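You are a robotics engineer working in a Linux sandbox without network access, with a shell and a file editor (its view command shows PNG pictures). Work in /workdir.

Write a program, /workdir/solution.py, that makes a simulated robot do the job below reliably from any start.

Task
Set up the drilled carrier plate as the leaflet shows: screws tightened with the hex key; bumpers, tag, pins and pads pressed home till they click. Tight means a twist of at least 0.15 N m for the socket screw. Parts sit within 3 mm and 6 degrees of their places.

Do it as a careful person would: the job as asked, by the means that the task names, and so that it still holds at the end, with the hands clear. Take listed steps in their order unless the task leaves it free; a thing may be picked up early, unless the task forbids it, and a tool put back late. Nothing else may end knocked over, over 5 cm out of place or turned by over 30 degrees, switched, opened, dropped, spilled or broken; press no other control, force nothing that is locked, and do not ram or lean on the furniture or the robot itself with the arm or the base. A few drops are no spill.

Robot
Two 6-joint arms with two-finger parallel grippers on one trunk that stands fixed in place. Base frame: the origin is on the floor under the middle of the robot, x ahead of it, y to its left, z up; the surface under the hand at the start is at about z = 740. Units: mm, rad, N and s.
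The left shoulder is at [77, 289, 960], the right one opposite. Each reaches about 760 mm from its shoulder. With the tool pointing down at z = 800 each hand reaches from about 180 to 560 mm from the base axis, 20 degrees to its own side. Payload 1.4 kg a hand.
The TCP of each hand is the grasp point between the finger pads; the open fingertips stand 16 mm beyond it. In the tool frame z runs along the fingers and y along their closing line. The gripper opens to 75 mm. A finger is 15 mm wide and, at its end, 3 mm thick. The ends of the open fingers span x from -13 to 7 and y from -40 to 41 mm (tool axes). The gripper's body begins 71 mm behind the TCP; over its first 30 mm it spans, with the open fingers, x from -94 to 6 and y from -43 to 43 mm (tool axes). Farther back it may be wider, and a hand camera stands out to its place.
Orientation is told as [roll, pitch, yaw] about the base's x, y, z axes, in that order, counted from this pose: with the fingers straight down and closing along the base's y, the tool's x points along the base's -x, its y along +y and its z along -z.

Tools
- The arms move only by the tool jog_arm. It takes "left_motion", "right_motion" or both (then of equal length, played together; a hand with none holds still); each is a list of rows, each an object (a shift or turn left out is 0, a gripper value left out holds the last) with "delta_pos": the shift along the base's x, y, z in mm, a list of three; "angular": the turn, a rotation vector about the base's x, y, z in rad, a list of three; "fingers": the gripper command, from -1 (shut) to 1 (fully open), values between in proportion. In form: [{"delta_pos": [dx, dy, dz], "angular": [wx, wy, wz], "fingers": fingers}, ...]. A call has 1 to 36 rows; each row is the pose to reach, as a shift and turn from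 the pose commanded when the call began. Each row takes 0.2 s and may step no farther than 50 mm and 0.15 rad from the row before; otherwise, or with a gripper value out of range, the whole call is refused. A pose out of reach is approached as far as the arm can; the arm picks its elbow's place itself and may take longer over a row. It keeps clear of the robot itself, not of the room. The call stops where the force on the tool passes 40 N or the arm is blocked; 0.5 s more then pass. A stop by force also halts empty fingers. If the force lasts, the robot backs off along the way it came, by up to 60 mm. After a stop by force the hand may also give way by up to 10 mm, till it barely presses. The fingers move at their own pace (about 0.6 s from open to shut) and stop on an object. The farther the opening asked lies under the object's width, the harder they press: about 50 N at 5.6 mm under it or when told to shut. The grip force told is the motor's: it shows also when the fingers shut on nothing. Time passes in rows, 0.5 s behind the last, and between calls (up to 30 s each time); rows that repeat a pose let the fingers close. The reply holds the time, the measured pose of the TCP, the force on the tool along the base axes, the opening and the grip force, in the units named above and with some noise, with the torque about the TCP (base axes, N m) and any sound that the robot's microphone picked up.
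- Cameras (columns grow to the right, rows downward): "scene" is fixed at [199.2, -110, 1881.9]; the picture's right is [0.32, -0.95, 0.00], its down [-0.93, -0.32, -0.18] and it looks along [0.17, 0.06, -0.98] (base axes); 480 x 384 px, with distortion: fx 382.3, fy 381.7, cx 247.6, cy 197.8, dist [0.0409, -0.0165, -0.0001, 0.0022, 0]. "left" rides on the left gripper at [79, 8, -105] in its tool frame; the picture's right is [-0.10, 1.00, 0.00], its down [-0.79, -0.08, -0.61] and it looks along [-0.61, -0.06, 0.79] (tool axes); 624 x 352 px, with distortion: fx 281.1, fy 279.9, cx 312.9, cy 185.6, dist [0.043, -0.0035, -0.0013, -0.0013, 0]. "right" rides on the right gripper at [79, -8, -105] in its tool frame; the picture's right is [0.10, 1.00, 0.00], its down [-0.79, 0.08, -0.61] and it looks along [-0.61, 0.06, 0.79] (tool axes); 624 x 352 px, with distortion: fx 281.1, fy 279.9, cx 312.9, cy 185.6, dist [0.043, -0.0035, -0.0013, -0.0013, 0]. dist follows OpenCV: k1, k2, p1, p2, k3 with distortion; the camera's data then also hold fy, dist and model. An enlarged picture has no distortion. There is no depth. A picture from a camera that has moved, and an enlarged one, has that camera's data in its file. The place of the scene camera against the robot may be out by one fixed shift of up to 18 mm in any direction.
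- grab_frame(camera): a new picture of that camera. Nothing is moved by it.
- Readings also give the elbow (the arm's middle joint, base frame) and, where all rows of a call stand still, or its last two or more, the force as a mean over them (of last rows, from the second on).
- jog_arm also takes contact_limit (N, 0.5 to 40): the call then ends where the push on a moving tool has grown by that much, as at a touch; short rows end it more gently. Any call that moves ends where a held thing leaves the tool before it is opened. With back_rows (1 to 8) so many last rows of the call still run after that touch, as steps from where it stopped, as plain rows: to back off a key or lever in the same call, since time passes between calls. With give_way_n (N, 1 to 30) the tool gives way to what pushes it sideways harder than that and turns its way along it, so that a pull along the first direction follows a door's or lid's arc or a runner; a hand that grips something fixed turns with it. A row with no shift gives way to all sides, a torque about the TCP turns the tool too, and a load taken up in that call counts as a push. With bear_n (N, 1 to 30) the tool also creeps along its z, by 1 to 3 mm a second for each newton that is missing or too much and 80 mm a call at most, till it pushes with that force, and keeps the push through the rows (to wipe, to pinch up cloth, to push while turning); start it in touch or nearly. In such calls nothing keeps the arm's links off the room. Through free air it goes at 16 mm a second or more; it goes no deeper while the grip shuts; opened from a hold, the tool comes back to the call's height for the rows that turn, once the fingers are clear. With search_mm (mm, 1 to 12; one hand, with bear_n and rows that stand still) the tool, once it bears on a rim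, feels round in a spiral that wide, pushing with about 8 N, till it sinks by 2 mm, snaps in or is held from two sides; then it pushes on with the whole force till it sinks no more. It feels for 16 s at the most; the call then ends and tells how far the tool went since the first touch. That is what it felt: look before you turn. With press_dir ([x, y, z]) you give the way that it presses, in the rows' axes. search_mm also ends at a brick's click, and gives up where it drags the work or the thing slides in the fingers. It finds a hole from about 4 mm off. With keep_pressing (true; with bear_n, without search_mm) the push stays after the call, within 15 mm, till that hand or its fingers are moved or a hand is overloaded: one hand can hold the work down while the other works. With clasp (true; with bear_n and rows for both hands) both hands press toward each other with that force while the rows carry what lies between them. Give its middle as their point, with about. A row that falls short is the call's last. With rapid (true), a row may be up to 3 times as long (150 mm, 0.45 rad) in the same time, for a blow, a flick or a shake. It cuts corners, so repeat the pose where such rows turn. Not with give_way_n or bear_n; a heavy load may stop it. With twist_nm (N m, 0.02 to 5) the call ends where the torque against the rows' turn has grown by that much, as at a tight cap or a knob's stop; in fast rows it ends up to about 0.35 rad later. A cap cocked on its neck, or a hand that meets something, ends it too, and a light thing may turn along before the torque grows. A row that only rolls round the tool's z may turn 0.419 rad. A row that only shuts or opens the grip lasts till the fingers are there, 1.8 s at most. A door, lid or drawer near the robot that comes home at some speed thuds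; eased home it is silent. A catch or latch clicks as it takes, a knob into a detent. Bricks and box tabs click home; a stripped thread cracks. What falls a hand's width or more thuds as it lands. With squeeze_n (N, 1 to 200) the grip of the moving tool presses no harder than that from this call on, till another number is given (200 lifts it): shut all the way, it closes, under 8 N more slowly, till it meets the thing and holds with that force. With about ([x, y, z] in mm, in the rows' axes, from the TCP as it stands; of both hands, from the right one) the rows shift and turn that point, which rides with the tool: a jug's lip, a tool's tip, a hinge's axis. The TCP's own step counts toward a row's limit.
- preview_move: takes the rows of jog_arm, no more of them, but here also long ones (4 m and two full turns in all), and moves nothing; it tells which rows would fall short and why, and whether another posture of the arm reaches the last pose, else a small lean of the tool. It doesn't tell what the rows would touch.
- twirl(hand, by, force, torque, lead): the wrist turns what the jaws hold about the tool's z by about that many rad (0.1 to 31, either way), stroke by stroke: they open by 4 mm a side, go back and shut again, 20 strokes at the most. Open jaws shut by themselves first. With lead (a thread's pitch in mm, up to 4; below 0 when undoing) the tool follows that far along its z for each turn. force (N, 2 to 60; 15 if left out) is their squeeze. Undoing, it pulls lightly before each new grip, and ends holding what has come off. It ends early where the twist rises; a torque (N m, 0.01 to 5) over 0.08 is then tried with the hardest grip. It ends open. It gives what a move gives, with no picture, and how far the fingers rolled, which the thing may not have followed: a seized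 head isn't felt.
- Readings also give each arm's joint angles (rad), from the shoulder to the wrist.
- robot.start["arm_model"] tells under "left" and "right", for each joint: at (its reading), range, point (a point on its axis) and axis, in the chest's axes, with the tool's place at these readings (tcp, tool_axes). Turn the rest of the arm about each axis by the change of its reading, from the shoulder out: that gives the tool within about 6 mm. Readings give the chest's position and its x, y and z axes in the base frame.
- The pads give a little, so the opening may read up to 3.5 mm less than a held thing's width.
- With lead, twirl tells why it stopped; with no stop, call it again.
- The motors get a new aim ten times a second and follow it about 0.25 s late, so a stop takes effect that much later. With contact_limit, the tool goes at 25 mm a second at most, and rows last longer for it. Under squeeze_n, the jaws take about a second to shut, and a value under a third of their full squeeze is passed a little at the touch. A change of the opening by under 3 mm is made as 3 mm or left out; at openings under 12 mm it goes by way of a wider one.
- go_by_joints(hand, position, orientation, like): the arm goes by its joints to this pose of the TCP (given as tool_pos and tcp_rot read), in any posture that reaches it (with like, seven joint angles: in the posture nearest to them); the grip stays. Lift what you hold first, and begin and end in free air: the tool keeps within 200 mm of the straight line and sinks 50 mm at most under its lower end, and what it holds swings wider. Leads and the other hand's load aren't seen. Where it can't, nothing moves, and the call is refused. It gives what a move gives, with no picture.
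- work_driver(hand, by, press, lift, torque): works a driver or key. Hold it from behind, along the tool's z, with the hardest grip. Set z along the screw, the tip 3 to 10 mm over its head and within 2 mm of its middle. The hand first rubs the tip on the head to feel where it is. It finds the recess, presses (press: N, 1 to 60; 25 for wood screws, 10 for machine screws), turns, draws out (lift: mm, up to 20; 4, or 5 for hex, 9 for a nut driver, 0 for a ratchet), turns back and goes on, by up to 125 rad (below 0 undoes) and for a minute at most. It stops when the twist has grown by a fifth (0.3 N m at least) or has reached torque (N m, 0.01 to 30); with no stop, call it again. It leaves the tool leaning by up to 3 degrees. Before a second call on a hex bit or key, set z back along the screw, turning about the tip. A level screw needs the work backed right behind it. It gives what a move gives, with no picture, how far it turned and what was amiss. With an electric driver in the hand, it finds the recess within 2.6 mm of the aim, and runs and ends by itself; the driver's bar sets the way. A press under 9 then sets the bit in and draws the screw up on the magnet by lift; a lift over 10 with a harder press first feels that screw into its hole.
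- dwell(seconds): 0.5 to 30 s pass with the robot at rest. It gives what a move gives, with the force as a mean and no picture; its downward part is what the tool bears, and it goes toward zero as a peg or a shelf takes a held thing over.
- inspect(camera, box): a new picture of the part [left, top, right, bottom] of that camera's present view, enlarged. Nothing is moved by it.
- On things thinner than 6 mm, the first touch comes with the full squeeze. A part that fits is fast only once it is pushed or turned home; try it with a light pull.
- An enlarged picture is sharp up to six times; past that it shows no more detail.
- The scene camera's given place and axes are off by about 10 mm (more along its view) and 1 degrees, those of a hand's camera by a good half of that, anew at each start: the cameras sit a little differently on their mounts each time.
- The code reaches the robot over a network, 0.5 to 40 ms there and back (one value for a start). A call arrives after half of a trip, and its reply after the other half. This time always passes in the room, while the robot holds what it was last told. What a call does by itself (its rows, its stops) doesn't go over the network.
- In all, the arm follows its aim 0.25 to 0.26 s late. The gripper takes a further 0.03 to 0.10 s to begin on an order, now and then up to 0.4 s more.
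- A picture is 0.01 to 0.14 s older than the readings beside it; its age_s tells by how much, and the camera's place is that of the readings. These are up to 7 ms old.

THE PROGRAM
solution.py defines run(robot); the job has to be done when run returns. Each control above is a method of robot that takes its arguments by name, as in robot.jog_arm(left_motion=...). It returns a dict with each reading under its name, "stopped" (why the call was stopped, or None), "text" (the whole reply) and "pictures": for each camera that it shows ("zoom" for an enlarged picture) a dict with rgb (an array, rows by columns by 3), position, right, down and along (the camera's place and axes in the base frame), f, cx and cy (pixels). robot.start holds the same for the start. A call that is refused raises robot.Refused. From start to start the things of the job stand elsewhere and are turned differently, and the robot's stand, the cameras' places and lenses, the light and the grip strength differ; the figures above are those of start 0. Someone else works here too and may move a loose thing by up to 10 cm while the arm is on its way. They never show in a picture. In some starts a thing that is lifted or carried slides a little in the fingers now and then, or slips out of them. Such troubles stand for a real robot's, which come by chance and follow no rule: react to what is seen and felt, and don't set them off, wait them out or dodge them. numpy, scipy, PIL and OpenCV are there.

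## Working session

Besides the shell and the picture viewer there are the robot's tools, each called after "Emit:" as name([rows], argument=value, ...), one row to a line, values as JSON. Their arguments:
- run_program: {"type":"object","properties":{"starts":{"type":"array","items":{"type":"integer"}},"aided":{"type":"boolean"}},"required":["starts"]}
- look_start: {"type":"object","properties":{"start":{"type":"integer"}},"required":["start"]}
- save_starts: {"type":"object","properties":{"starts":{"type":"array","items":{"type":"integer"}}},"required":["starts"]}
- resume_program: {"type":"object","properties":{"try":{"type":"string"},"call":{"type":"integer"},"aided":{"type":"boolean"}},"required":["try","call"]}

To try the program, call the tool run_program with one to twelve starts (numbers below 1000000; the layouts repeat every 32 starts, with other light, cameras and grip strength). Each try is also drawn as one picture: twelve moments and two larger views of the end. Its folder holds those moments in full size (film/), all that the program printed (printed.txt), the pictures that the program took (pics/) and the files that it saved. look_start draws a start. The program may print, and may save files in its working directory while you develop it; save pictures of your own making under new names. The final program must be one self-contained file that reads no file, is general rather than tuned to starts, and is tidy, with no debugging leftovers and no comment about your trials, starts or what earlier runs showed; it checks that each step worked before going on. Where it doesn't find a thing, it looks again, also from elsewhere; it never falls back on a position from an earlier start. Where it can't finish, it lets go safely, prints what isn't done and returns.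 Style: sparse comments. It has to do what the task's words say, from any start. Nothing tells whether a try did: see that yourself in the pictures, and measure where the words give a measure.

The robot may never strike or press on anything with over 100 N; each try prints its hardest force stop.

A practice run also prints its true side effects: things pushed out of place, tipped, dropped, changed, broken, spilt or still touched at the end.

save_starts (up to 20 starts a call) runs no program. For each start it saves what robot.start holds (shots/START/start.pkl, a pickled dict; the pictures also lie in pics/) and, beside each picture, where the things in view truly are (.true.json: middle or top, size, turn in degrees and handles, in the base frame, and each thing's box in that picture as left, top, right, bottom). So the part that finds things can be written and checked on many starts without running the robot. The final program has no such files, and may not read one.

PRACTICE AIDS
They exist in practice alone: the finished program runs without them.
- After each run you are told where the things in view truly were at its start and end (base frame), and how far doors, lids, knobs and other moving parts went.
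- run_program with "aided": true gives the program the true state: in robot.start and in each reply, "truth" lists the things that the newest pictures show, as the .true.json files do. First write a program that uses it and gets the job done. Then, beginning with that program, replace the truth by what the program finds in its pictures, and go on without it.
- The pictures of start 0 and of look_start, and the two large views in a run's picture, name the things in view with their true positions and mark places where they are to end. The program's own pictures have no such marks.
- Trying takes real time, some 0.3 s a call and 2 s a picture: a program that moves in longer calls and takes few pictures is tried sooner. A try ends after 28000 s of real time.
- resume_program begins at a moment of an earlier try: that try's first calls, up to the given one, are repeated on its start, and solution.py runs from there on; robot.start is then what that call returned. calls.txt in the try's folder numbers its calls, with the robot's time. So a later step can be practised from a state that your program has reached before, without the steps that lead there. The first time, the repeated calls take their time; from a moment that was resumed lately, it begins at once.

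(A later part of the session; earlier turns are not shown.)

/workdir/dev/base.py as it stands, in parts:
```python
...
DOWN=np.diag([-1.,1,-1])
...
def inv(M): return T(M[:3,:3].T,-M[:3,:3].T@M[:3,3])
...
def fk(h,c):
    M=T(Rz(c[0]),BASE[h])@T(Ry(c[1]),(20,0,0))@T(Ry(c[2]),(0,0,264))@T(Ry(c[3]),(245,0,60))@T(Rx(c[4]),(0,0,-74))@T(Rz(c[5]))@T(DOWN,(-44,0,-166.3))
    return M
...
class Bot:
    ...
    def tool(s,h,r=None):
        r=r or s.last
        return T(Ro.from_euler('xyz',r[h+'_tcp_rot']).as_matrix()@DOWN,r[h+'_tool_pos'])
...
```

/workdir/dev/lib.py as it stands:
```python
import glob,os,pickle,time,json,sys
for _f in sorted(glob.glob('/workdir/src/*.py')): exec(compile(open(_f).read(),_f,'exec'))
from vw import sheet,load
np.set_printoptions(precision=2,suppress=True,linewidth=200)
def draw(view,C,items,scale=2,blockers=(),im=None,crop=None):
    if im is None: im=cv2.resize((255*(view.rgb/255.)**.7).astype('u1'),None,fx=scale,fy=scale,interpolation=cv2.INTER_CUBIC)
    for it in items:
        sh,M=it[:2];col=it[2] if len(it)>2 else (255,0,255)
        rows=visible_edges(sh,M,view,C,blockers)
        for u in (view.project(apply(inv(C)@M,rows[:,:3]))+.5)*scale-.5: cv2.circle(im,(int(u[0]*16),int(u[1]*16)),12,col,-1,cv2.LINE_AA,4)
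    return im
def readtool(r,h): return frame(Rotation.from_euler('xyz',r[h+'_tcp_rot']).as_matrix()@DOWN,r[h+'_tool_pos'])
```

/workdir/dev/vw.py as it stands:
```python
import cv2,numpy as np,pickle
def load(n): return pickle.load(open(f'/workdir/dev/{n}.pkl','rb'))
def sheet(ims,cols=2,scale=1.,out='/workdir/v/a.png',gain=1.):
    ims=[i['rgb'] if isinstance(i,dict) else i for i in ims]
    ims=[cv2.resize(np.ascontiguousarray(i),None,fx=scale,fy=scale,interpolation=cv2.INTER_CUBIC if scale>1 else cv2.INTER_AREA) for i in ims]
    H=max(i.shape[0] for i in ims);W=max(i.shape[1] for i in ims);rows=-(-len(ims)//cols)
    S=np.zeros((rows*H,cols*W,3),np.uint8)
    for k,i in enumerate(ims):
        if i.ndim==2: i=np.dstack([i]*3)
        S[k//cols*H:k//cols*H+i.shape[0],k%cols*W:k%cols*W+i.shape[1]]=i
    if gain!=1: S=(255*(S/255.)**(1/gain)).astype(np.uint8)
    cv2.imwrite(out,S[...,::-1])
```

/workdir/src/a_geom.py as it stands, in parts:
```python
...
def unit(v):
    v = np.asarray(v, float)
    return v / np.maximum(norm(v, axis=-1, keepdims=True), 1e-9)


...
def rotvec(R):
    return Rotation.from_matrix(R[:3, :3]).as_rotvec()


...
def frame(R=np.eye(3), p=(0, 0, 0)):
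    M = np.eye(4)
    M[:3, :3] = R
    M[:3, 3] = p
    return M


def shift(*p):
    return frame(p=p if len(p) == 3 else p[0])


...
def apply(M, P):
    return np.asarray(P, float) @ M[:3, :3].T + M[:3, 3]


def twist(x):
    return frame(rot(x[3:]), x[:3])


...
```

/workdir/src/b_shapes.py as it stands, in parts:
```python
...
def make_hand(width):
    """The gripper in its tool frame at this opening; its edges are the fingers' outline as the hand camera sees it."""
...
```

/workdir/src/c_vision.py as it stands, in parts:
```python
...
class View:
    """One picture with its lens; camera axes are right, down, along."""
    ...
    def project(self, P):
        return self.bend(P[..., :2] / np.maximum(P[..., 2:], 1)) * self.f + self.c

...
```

```bash
cd /workdir
cat > src/d_arm.py <<'E'


# ---------------------------------------------------------------- arms

class Trouble(Exception):
    """A step did not work."""


BASES = {'left': np.array([60.0, 300, 960]), 'right': np.array([60.0, -300, 960])}
UPPER_ARM, FOREARM, FOREARM_RISE = 264.0, np.hypot(245, 60), np.arctan2(60, 245)
JOINT_LOW = np.array([-2.0, -1.536, -1.12, -3.107, -1.536, -2.06])
JOINT_HIGH = np.array([2.0, 2.059, 1.483, -0.035, 1.536, 2.06])
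JOINT_AXES = (2, 1, 1, 1, 0, 2)
STIFFNESS = np.array([80.0, 80, 80, 10, 10, 10])
FRICTION_LAG = np.array([2.5, 5, 5, 6, 3, 2.5]) / 1000
LINK_MASSES = ((1.47, (0, 0, 132)), (0.98, (122, 0, 54)), (0.47, (0, 0, -55)), (0.4, (0, 0, -5)), (0.6, (0, 0, -80)))
FLANGE = frame(DOWN, (-44, 0, -166.3))
# Doubt of the reading errors: joint offsets, flex under gravity, shift of the base, twist of the tool.
ERROR_DOUBT = np.r_[[0.04] * 6, [0.004] * 4, 5, 5, 6, 1.5, 1.5, 1.5, 0.01, 0.01, 0.01]


def links(q):
    frames = [frame(rz(q[0]))]
    for R, p in ((ry(q[1]), (20, 0, 0)), (ry(q[2]), (0, 0, 264)), (ry(q[3]), (245, 0, 60)), (rx(q[4]), (0, 0, -74)),
                 (rz(q[5]), (0, 0, 0))):
        frames.append(frames[-1] @ frame(R, p))
    return frames


def forward(q):
    return links(q)[-1] @ FLANGE


def backward(M):
    """Joint angles for one tool pose or a stack of them, counted from the arm's base."""
    x, z = M[..., :3, 0], M[..., :3, 2]
    w = M[..., :3, 3] - 166.3 * z - 44 * x
    yaw = np.arctan2(w[..., 1], w[..., 0])
    out = np.stack([np.cos(yaw), np.sin(yaw), 0 * yaw], -1)
    side = np.arcsin(np.clip(z[..., 1] * out[..., 0] - z[..., 0] * out[..., 1], -1, 1))
    tilt = np.arctan2((z * out).sum(-1), -z[..., 2])
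    r, h = np.hypot(w[..., 0], w[..., 1]) - 20 - 74 * np.sin(tilt), w[..., 2] + 74 * np.cos(tilt)
    d = np.hypot(r, h)
    shoulder = np.pi / 2 - np.arctan2(h, r) - np.arccos(np.clip((UPPER_ARM ** 2 + d * d - FOREARM ** 2) / (2 * UPPER_ARM * d), -1, 1))
    elbow = np.pi / 2 + FOREARM_RISE - np.arccos(np.clip((UPPER_ARM ** 2 + FOREARM ** 2 - d * d) / (2 * UPPER_ARM * FOREARM), -1, 1))
    ahead = out * np.cos(tilt)[..., None] + EZ * np.sin(tilt)[..., None]
    roll = np.arctan2(-(M[..., :3, 1] * ahead).sum(-1), -(x * ahead).sum(-1))
    return np.stack([yaw, shoulder, elbow, -tilt - shoulder - elbow, side, roll], -1)


def joint_slack(q):
    return np.minimum(q - JOINT_LOW, JOINT_HIGH - q).min(-1)


def joint_torques(q, point, force, torque=(0, 0, 0), upto=6):
    return np.array([(np.cross(point - F[:3, 3], force) / 1000 + torque) @ F[:3, a] * (j < upto)
                     for j, (F, a) in enumerate(zip(links(q), JOINT_AXES))])


def gravity_torques(q):
    frames = links(q)
    moment, mass, torques = np.zeros(3), 0.0, []
    for j in range(5, 0, -1):
        m, p = LINK_MASSES[j - 1]
        moment, mass = moment + m * apply(frames[j], p), mass + m
        lever, axis = moment - mass * frames[j][:3, 3], frames[j][:3, JOINT_AXES[j]]
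        torques.append(9.81e-3 * (lever[0] * axis[1] - lever[1] * axis[0]))
    return np.array(torques[:0:-1])


def between(A, B, s):
    return frame(rot(s * rotvec(B[:3, :3] @ A[:3, :3].T)) @ A[:3, :3], (1 - s) * A[:3, 3] + s * B[:3, 3])


def gap(A, B):
    return norm(A[:3, 3] - B[:3, 3]), norm(rotvec(A[:3, :3] @ B[:3, :3].T))


class Link:
    """The robot, with its latest readings."""

    def __init__(self, robot):
        self.robot, self.reply, self.heard = robot, robot.start, ''

    def call(self, name, **arguments):
        try:
            reply = getattr(self.robot, name)(**arguments)
        except self.robot.Refused as refusal:
            raise Trouble(f'{name} was refused: {refusal}')
        if 'left_tool_pos' in reply:
            self.reply = reply
        self.heard += reply['text'].lower()
        return reply


class Arm:
    """One arm. Poses are true ones in the base frame; joint angles are as the motors read them."""

    def __init__(self, link, name):
        self.link, self.name, self.base = link, name, BASES[name]
        self.sent = self.reading()
        self.eye = self.mount = inv(self.sent) @ View(link.reply['pictures'][name]).told
        self.errors, self.local = np.zeros(len(ERROR_DOUBT)), np.eye(4)
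        self.goal, self.bias = self.joints(), np.zeros(6)
        self.sightings = []
        self.held = self.grip = None
        self.table_colour = None

    def reading(self):
        reply = self.link.reply
        return frame(Rotation.from_euler('xyz', reply[self.name + '_tcp_rot']).as_matrix() @ DOWN, reply[self.name + '_tool_pos'])

    def joints(self):
        return backward(shift(-self.base) @ self.reading())

    def width(self):
        return self.link.reply[self.name + '_grip_width']

    def hand(self):
        return make_hand(round(self.width() * 2) / 2)

    def model(self, q, errors, torques=None):
        flex = errors[6:10] * (gravity_torques(q) if torques is None else torques)
        return shift(self.base + errors[10:13]) @ forward(q + errors[:6] + np.r_[0, flex, 0]) @ twist(errors[13:])

    def pose(self, q=None):
        return self.local @ self.model(self.joints() if q is None else q, self.errors)

    def rough(self, M):
        """Joint angles for a pose or a stack of poses, leaving out the flex."""
        return backward(shift(-self.base - self.errors[10:13]) @ inv(self.local) @ M @ inv(twist(self.errors[13:]))) - self.errors[:6]

    def solve(self, M):
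        q = rough = self.rough(M)
        for _ in range(2):
            q = rough - np.r_[0, self.errors[6:10] * gravity_torques(q), 0]
        return q

    def aimed(self, radius, z, bearing, tilt, roll=0.0):
        return frame(rz(bearing) @ ry(-tilt) @ rz(roll) @ DOWN, self.base * (1, 1, 0) + rz(bearing) @ (radius, 0, z))

    def play(self, joints, width=None, **options):
        for start in range(0, len(joints), 36):
            poses = [shift(self.base) @ forward(q) for q in joints[start:start + 36]]
            rows = [{'delta_pos': (M[:3, 3] - self.sent[:3, 3]).tolist(),
                     'angular': rotvec(M[:3, :3] @ self.sent[:3, :3].T).tolist()} for M in poses]
            if width is not None:
                rows[0]['fingers'] = float(np.clip(width / 37.5 - 1, -1, 1))
            reply = self.link.call('jog_arm', **{self.name + '_motion': rows}, **options)
            self.sent = poses[-1]
            if reply['stopped']:
                self.resync()
                raise Trouble(reply['stopped'])

    def resync(self):
        self.sent, self.goal, self.bias = self.reading(), self.joints(), np.zeros(6)

    def glide(self, path, step=35.0, turn=0.12, rest=1, width=None, **options):
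        """Command the joints along a path, easing in and out."""
        path = np.array([backward(shift(-self.base) @ self.sent), *path])
        fine = np.vstack([path[:1]] + [np.linspace(a, b, int(abs(b - a).max() / 0.1) + 2)[1:] for a, b in zip(path, path[1:])])
        poses = [forward(q) for q in fine]
        cost = [max(d / step, a / turn, abs(j).max() / (1.5 * turn), 1e-6)
                for (d, a), j in zip(map(gap, poses, poses[1:]), np.diff(fine, axis=0))]
        along = np.r_[0, np.cumsum(cost)]
        pace = np.ones(1)
        while pace.sum() < along[-1]:
            count = np.arange(len(pace) + 1)
            pace = np.minimum(1, 0.4 * (1 + np.minimum(count, count[::-1])))
        marks = np.cumsum(pace) / pace.sum() * along[-1]
        rows = np.stack([np.interp(marks, along, column) for column in fine.T], 1)
        self.play([*rows, *[rows[-1]] * rest], width, **options)

    def follow(self, path, **options):
        lag = FRICTION_LAG * np.tanh((path[-1] - (path[-2] if len(path) > 1 else self.goal)) / 0.004)
        self.bias = lag * 0.8
        self.glide([q + self.bias for q in path], **options)
        self.goal = path[-1]

    def line(self, M, step=20.0, **options):
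        start = self.pose(self.goal)
        distance, turn = gap(start, M)
        count = int(max(distance / 10, turn / 0.06)) + 1
        path = [self.solve(between(start, M, (i + 1) / count)) for i in range(count)]
        if joint_slack(np.array(path)).min() < 0:
            raise Trouble('a straight move leaves the reach of the arm')
        self.follow(path, step=step, **options)

    def settle(self, M, tolerance=0.5, point=(0, 0, 0), tries=6):
        """Trim the command until this point of the tool stands where pose M puts it."""
        goal = self.solve(M)
        moved = abs(goal - self.goal).max() > 0.012
        self.goal = goal
        for attempt in range(tries):
            now = self.pose()
            miss = (apply(now, point) - apply(M, point)) * (1, 1, 0.6)
            if norm(miss) < tolerance and gap(now, M)[1] < 0.012 * max(1, 2 * tolerance):
                return True
            if attempt or not moved:
                self.bias = np.clip(self.bias + 0.6 * (goal - self.joints()), -0.06, 0.06)
            self.glide([goal + self.bias], step=10)
        return False

    def bear(self, M, force, point, torque=(0, 0, 0), step=15.0, **options):
        """Aim at pose M and add the joint offsets that make this point of the tool push with the force."""
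        self.goal = self.solve(M)
        push = joint_torques(self.goal, apply(forward(self.goal), point), force, np.array(torque)) / STIFFNESS
        aim = np.clip(self.goal + self.bias + push, JOINT_LOW + 0.02, JOINT_HIGH - 0.02)
        self.glide([aim], step=step, turn=0.08, **options)

    def fingers(self, width, squeeze=200):
        self.play([backward(shift(-self.base) @ self.sent)], width, squeeze_n=squeeze)

    def look(self, points=None, least=104):
        """A picture, enlarged to the given points of the room if any."""
        if points is None:
            view = View(self.link.call('grab_frame', camera=self.name)['pictures'][self.name])
            self.lens = view
        else:
            seen = apply(inv(self.pose() @ self.eye), points)
            uv = self.lens.project(seen[seen[:, 2] > 10]).clip(0, self.lens.size) if seen[:, 2].max() > 10 else np.zeros((1, 2))
            size = self.lens.size * min(1, max(least / self.lens.size[0], (np.ptp(uv, axis=0) / self.lens.size).max()))
            corner = ((uv.min(0) + uv.max(0) - size) / 2).clip(0, self.lens.size - size)
            view = View(self.link.call('inspect', camera=self.name, box=[int(v) for v in (*corner, *(corner + size))])['pictures']['zoom'])
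        view.joints = backward(shift(-self.base) @ view.told @ inv(self.mount))
        view.arm, view.hand = self, self.hand()
        self.place(view)
        return view

    def place(self, view):
        view.tool = self.pose(view.joints)
        view.pose = view.tool @ self.eye

    def find_fingers(self):
        """Measure where the camera sits on the gripper, from the fingers in its picture."""
        view, hand = self.look(), self.hand()
        rough = max((fit(hand, shift(self.mount[:3, 2] * d), [(view, self.mount)], [5, 5, 5, 0.01, 0.01, 0.01], self.mount)
                     for d in (-12, 0, 12)), key=lambda f: f.score)
        if rough.score < 0.65:
            return False
        self.eye = inv(rough.pose) @ self.mount
        shots = [(self.look(apply(self.pose(), box(-5, 5, y - 8, y + 8, -28, 22))), self.mount) for y in (-40, 40)]
        fine = fit(hand, rough.pose, shots + [(view, self.mount)], [1.5, 1.5, 1.5, 0.008, 0.008, 0.008], search=False)
        self.eye = inv(fine.pose) @ self.mount
        return fine.score > 0.62

    def add_sighting(self, view, plate):
        ray = view.pose[:3, :3] @ unit((0, -0.25, 1))
        spot = apply(inv(plate), view.pose[:3, 3] + ray * (plate[2, 3] - view.pose[2, 3]) / min(ray[2], -0.3))
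        marks = box(-45, 45, -45, 45, 0, 0)[::2] + spot.clip((-50, -110, 0), (50, 110, 0))
        self.sightings.append((view.joints, gravity_torques(view.joints), marks, apply(inv(view.pose) @ plate, marks)))

    def misfit(self, errors, plate):
        misses = [(apply(self.model(q, errors, torques) @ self.eye, seen) - apply(plate, marks)).ravel() / 0.6
                  for q, torques, marks, seen in self.sightings]
        return np.concatenate([m / (1 + m @ m / 300) ** 0.25 for m in misses] + [errors / ERROR_DOUBT])


def calibrate(arms, plate, fixed=False):
    """Fit the arms' reading errors, and unless fixed the plate's place, to all sightings of the plate."""
    count = len(ERROR_DOUBT)

    def moved(x):
        return plate if fixed else plate @ frame(rz(x[-1]), (x[-3], x[-2], 0))

    def misfit(x):
        return np.concatenate([arm.misfit(x[i * count:(i + 1) * count], moved(x)) for i, arm in enumerate(arms)] + [x[-3:] / 50])

    scale = np.r_[np.tile(ERROR_DOUBT, len(arms)), 10, 10, 0.03]
    x = least_squares(misfit, np.r_[np.concatenate([arm.errors for arm in arms]), 0, 0, 0], x_scale=scale, max_nfev=5).x
    for i, arm in enumerate(arms):
        arm.errors, arm.local = x[i * count:(i + 1) * count], np.eye(4)
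    return moved(x)
E
cat > dev/t15.py <<'E'
from lib import *
import base
rng=np.random.default_rng(0)
for _ in range(3):
    q=rng.uniform(JOINT_LOW/2,JOINT_HIGH/2)+[0,.5,0,0,0,0];print(q,backward(forward(q))-q,abs(shift(BASES['left'])@forward(q)-base.fk('left',q)).max(),gravity_torques(q))
print(backward(np.array([forward(q)]*2)).shape)
E
cd dev; python t15.py
```

```text
[ 0.27  0.22 -0.51 -1.53  0.48  0.85] [ 0.  0.  0. -0.  0. -0.] 2.2737367544323206e-13 [7.26 5.49 1.37 0.06]
[ 0.21  1.04  0.15 -0.12  0.49 -1.02] [ 0. -0. -0.  0.  0. -0.] 2.2737367544323206e-13 [ 8.92  1.79 -1.24 -0.11]
[ 0.71 -0.21  0.39 -1.28  0.56  0.09] [-0. -0.  0.  0.  0.  0.] 5.684341886080802e-14 [ 4.42  6.12  1.24 -0.12]
(2, 6)
```

```bash
cd /workdir; ls; wc -l src/*.py dev/*.py
```

```text
dev
pics
runs
shots
solution.py
src
start0
v
   96 src/a_geom.py
  195 src/b_shapes.py
  127 src/c_vision.py
  273 src/d_arm.py
   65 dev/base.py
   29 dev/cal0.py
   15 dev/fing.py
   12 dev/let.py
   12 dev/lib.py
   17 dev/t1.py
   18 dev/t10.py
   58 dev/t11.py
   18 dev/t12.py
   13 dev/t13.py
    7 dev/t14.py
    6 dev/t15.py
   23 dev/t2.py
   21 dev/t3.py
   15 dev/t4.py
   62 dev/t5.py
    9 dev/t6.py
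   13 dev/t7.py
   10 dev/t8.py
   16 dev/t9.py
   12 dev/vw.py
 1142 total
```

```bash
cd /workdir; cat src/a_geom.py src/b_shapes.py
```

```text
"""Sets up the drilled carrier plate: guides, screws, bumpers, tag, pins, posts and pads. Units: mm, rad, N."""
import functools

import cv2
import numpy as np
from scipy.optimize import least_squares
from scipy.spatial import ConvexHull
from scipy.spatial.transform import Rotation

cv2.setNumThreads(1)
norm = np.linalg.norm
EX, EY, EZ = np.eye(3)
DOWN = np.diag([-1.0, 1.0, -1.0])


# ---------------------------------------------------------------- geometry

def unit(v):
    v = np.asarray(v, float)
    return v / np.maximum(norm(v, axis=-1, keepdims=True), 1e-9)


def rot(v):
    return cv2.Rodrigues(np.asarray(v, float))[0]


def rotvec(R):
    return Rotation.from_matrix(R[:3, :3]).as_rotvec()


def rx(a):
    c, s = np.cos(a), np.sin(a)
    return np.array([[1, 0, 0], [0, c, -s], [0, s, c]])


def ry(a):
    c, s = np.cos(a), np.sin(a)
    return np.array([[c, 0, s], [0, 1, 0], [-s, 0, c]])


def rz(a):
    c, s = np.cos(a), np.sin(a)
    return np.array([[c, -s, 0], [s, c, 0], [0, 0, 1]])


def frame(R=np.eye(3), p=(0, 0, 0)):
    M = np.eye(4)
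    M[:3, :3] = R
    M[:3, 3] = p
    return M


def shift(*p):
    return frame(p=p if len(p) == 3 else p[0])


def inv(M):
    return frame(M[:3, :3].T, -M[:3, :3].T @ M[:3, 3])


def apply(M, P):
    return np.asarray(P, float) @ M[:3, :3].T + M[:3, 3]


def twist(x):
    return frame(rot(x[3:]), x[:3])


def untwist(M):
    return np.r_[M[:3, 3], rotvec(M)]


def angle(a, b):
    return float(np.arccos(np.clip(unit(a) @ unit(b), -1, 1)))


def wrap(a):
    return (a + np.pi) % (2 * np.pi) - np.pi


def swing(a, b):
    """The smallest rotation that takes direction a to direction b."""
    axis = np.cross(unit(a), unit(b))
    if norm(axis) < 1e-9:
        axis = np.cross(a, EX if abs(unit(a)[0]) < 0.9 else EY)
    return rot(unit(axis) * angle(a, b))


def heading(v):
    return float(np.arctan2(v[1], v[0]))


def circle(x, y, r, n):
    a = np.arange(n) * 2 * np.pi / n
    return np.c_[x + r * np.cos(a), y + r * np.sin(a)]


# ---------------------------------------------------------------- shapes

def planes(points):
    eq = ConvexHull(points).equations
    return eq[np.unique(eq.round(3), axis=0, return_index=True)[1]]


def prism(outline, z0, z1):
    return np.array([(x, y, z) for x, y in outline for z in (z0, z1)], float)


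def box(x0, x1, y0, y1, z0, z1):
    return prism([(x0, y0), (x1, y0), (x1, y1), (x0, y1)], z0, z1)


class Shape:
    """A rigid thing: convex solids for hiding and collisions, sampled edges for fitting to pictures."""

    def __init__(self):
        self.hulls, self.solids, self.walls = [], [], []
        self.rows = np.zeros((0, 14))

    def add_solid(self, points):
        self.hulls.append(np.asarray(points, float))
        self.solids.append(planes(points))
        corners = np.vstack(self.hulls)
        self.middle = (corners.min(0) + corners.max(0)) / 2
        self.radius = norm(corners - self.middle, axis=1).max()
        return self

    def add_edge(self, P, along, face1, face2, weight=1.0, dark=0):
        one = np.ones((len(P), 1))
        self.rows = np.vstack([self.rows, np.hstack([P, one * along, one * face1, one * face2, one * weight, one * dark])])

    def add_line(self, a, b, face1, face2, gap=2.0, weight=1.0, dark=0):
        a, b = np.array(a, float), np.array(b, float)
        n = max(1, round(norm(b - a) / gap))
        self.add_edge(a + ((np.arange(n) + 0.5) / n)[:, None] * (b - a), unit(b - a), face1, face2, weight, dark)

    def add_mark(self, outline, z, gap=1.5, weight=1.0, dark=0):
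        """A closed outline on an upward face; with dark, its left side is the darker one."""
        for a, b in zip(outline, np.roll(outline, -1, 0)):
            self.add_line((*a, z), (*b, z), EZ, EZ, gap, weight, dark)

    def add_ring(self, x, y, z, r, face1=(0, 1), face2=(0, 1), weight=1.0, dark=0):
        out = np.c_[circle(0, 0, 1, max(14, int(3.5 * r))), np.zeros(max(14, int(3.5 * r)))]
        self.add_edge(r * out + (x, y, z), np.cross(EZ, out), face1[0] * out + face1[1] * EZ,
                      face2[0] * out + face2[1] * EZ, weight, dark)

    def add_block(self, points, gap=2.0):
        self.add_solid(points)
        points, faces = self.hulls[-1], self.solids[-1]
        on = abs(points @ faces[:, :3].T + faces[:, 3]) < 0.05
        for i in range(len(faces)):
            for j in range(i):
                ends = points[on[:, i] & on[:, j]]
                if len(ends) == 2:
                    self.add_line(*ends, faces[i, :3], faces[j, :3], gap)
        return self

    def add_lathe(self, profile, x=0.0, y=0.0):
        """A turned solid; the profile runs as (radius, z) from bottom to top."""
        pts = np.array([(0, profile[0][1]), *profile, (0, profile[-1][1])], float)
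        faces = unit(np.diff(pts, axis=0)[:, ::-1] * (1, -1))
        for i in range(1, len(pts) - 1):
            (r0, z0), (r1, z1) = pts[i], pts[i + 1]
            inner = faces[i - 1, 0] * faces[i, 1] < faces[i - 1, 1] * faces[i, 0]
            self.add_ring(x, y, z0, r0, faces[i - 1], faces[i], 0.4 if inner else 1.0)
            if z1 - z0 > 2.5:
                self.walls.append((x, y, r0, z0, r1, z1))
                self.add_solid(np.vstack([np.c_[circle(x, y, r, 12), np.full(12, z)] for r, z in pts[i:i + 2]]))
        return self

    def edges(self, eye):
        """Edge samples that face the eye: point, direction, outward direction if on the outline, weight, dark side."""
        P, along, f1, f2 = (self.rows[:, i:i + 3] for i in (0, 3, 6, 9))
        ray = unit(eye - P)
        a, b = (f1 * ray).sum(1) > 0.04, (f2 * ray).sum(1) > 0.04
        crease = a & b & (abs(f1 - f2).sum(1) > 0.01)
        out = [np.c_[P, along, (f1 + f2) * (a ^ b)[:, None], self.rows[:, 12] * np.where(crease, 0.45, 1), self.rows[:, 13]][a | b]]
        for x, y, r0, z0, r1, z1 in self.walls:
            e = eye - (x, y, z0)
            c = (r0 + e[2] * (r1 - r0) / (z1 - z0)) / max(norm(e[:2]), 1e-6)
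            if abs(c) < 0.98:
                n = max(2, round((z1 - z0) / 1.7))
                t = ((np.arange(n) + 0.5) / n)[:, None]
                for side in (-1, 1):
                    u = rz(heading(e) + side * np.arccos(c))[:, 0]
                    d = (r1 - r0) * u + (z1 - z0) * EZ
                    out.append(np.c_[(x, y, z0) + r0 * u + t * d, np.tile(np.r_[unit(d), u, 1, 0], (n, 1))])
        return np.vstack(out)

    def hides(self, eye, P, grow):
        """Which points are hidden from the eye by this shape, grown by so much."""
        d = P - eye
        t = np.clip((self.middle - eye) @ d.T / (d * d).sum(1), 0, 1)
        near = np.flatnonzero(norm(eye + t[:, None] * d - self.middle, axis=1) < self.radius + 2 * abs(grow))
        hidden = np.zeros(len(P), bool)
        if len(near):
            for eq in self.solids:
                slope = d[near] @ eq[:, :3].T
                cross = (grow - eq[:, :3] @ eye - eq[:, 3]) / np.where(abs(slope) < 1e-9, 1e-9, slope)
                enter = np.where(slope < -1e-9, cross, 0).max(1)
                leave = np.where(slope >= -1e-9, cross, 1).min(1)
                hidden[near] |= (enter > 0.12) & (enter < np.minimum(leave, 1))
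        return hidden

    def distance(self, P):
        return np.min([(P @ eq[:, :3].T + eq[:, 3]).max(-1) for eq in self.solids], axis=0)


LETTERS = (
    "74,79.5 74,82 62,86.3 62,84.3 65,83.3 65,78.2 62,77.1 62,75.1;72.3,80.8 66.5,78.8 66.5,82.7;"
    "74,5.6 62,5.6 62,-.8 62.8,-3.7 65.2,-5 67.2,-4.2 68.2,-2.3 69.3,-3.7 71.2,-4.2 73.2,-3.2 74,-.6;"
    "67.6,-.8 67,-2.3 65.6,-2.9 64.3,-2.5 63.5,-1.2 63.5,3.5 67.6,3.5;"
    "72.6,-.5 72.1,-1.7 70.9,-2.2 69.6,-1.8 69,-.6 69,3.5 72.6,3.5;"
    "73.5,-76.9 72,-75.1 69.9,-74.3 66.7,-74.2 64.5,-74.9 63,-76.3 61.9,-80.1 62.5,-83 65,-85.3 65.6,-83.6 63.5,-81.3 "
    "64,-77.8 66.3,-76.3 69.8,-76.3 71.4,-77 72.6,-79 72.5,-81.6 70.8,-83.4 71.4,-85.2 73.5,-83.1 74.2,-80;"
    "-61.5,85.6 -73.6,85.6 -73.6,80.5 -72.3,77.1 -70.8,75.9 -68.3,75 -65.5,75.1 -62.7,77 -61.5,81;"
    "-62.9,83.6 -62.9,80.7 -64.2,78 -67.4,77 -70.7,78 -72.1,81 -72.1,83.6;"
    "-60.9,-30.8 -73.9,-30.8 -73.9,-41.1 -72.3,-41.1 -72.3,-32.9 -68,-32.9 -68,-40.2 -66.5,-40.2 -66.5,-32.9 "
    "-62.4,-32.9 -62.4,-40.8 -60.9,-40.8;"
    "-60.8,-75.2 -74,-75.2 -74,-77.5 -69,-77.5 -69,-84.8 -67.3,-84.8 -67.3,-77.5 -62.4,-77.5 -62.4,-85 -60.8,-85")

# The plate's frame: the middle of its top, x away from the red stripe, y to the left.
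HOLES = {'A': (48, 80, 6.8), 'B': (48, 0, 6.8), 'C': (48, -80, 6.8), 'D': (-48, 80, 6.8), 'E': (-48, -36, 6.8),
         'F': (-48, -80, 6.8), 'thin': (4, 40, 5.8), 'thick': (4, -40, 7.8), 'tag': (-52, 26, 4.8),
         'left': (0, 129, 4.9), 'right': (0, -129, 4.9)}
STUDS = [(x, y) for x in (70, -70) for y in (134, -134)]
STRIPE = np.array([(-78, -100), (-78, 100), (-86, 100), (-86, -100)], float)
PLATE_HEIGHT = 24.0


def make_plate():
    plate = Shape().add_solid(box(-88, 88, -152, 152, -PLATE_HEIGHT, 0))
    rim = box(-87.5, 87.5, -151.5, 151.5, 0, 0)[::2]
    for a, b in zip(rim, np.roll(rim, -1, 0)):
        plate.add_line(a, b, EZ, EZ, 5, 0.4)
    plate.add_mark(STRIPE, 0, 3, dark=1)
    for outline in LETTERS.split(';'):
        plate.add_mark(np.array([p.split(',') for p in outline.split()], float), 0, 2.2, dark=1)
    for x, y, r in HOLES.values():
        plate.add_ring(x, y, 0, r, weight=0.6)
    return plate


PLATE = make_plate()



def make_part(profile, *rings):
    part = Shape().add_lathe(profile)
    for z, r, weight, dark in rings:
        part.add_ring(0, 0, z, r, weight=weight, dark=dark)
    return part


def make_post(h):
    return make_part([(5, 0), (5.9, 1), (5.9, 14.5), (10, 14.5), (10, h - 9), (9, h - 8), (4, h - 8), (3.9, h)])


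def make_pin(stub, body, nose):
    return make_part([(stub - 1, 0), (stub, 1.2), (stub, 14.5), (body, 14.5), (body, 54), (body - 1, 55), (nose, 55),
                      (nose, 80), (0.47 * nose, 90)])


def make_guide():
    guide = Shape().add_block([(x, y, z) for y in (-24.8, 24.8) for x, z in ((-21, 0), (21, 0), (21, 17.7), (-9, 17.7), (-21, 5))])
    for x, y, r in ((6, 0, 4.5), (13, 17, 3.2), (13, -17, 3.2)):
        guide.add_ring(x, y, 17.2, r, dark=1)
        guide.add_ring(x, y, 18, r + 0.9, weight=0.4)
    return guide


@functools.lru_cache(200)
def make_hand(width):
    """The gripper in its tool frame at this opening; its edges are the fingers' outline as the hand camera sees it."""
    hand = Shape()
    for side in (1, -1):
        def at(*points):
            return [(x, side * (y + width / 2), z) for x, y, z in points]
        for a, b, gap in (((5.5, 3.35, 13), (6.6, 7.8, -13.75), 1), ((6.6, 7.8, -13.75), (5.1, 20.75, -40), 2),
                          ((5, 1.2, 16.5), (5, 2.2, 16.5), 0.15)):
            hand.add_line(*at(a, b), EX, EX, gap, dark=-side)
        for a, b, gap in (((-6.2, 0, 15), (4.7, 0.15, 16), 1), ((-31, 0.3, -15), (-6.2, 0, 15), 2)):
            hand.add_line(*at(a, b), -side * EY, -side * EY, gap, dark=-side)
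        knee = [(7, 0, -14), (7, 8, -14), (-32, 0, -14), (-32, 8, -14)]
        hand.add_solid(at((6, 0, 16), (6, 3, 16), (-6.5, 0, 16), (-6.5, 3, 16), *knee))
        hand.add_solid(at(*knee, (7, 0, -62), (7, 31, -55), (7, 31, -71), (7, 0, -71), (-92, 0, -71), (-92, 31, -71),
                          (-88, 0, -48), (-88, 24, -48)))
    hand.add_solid(box(-96, 8, -45, 45, -101, -62))
    hand.add_solid(prism(circle(-44, 0, 42, 10), -215, -101))
    hand.add_solid(box(0, 106, -24, 24, -140, -103))
    return hand
```

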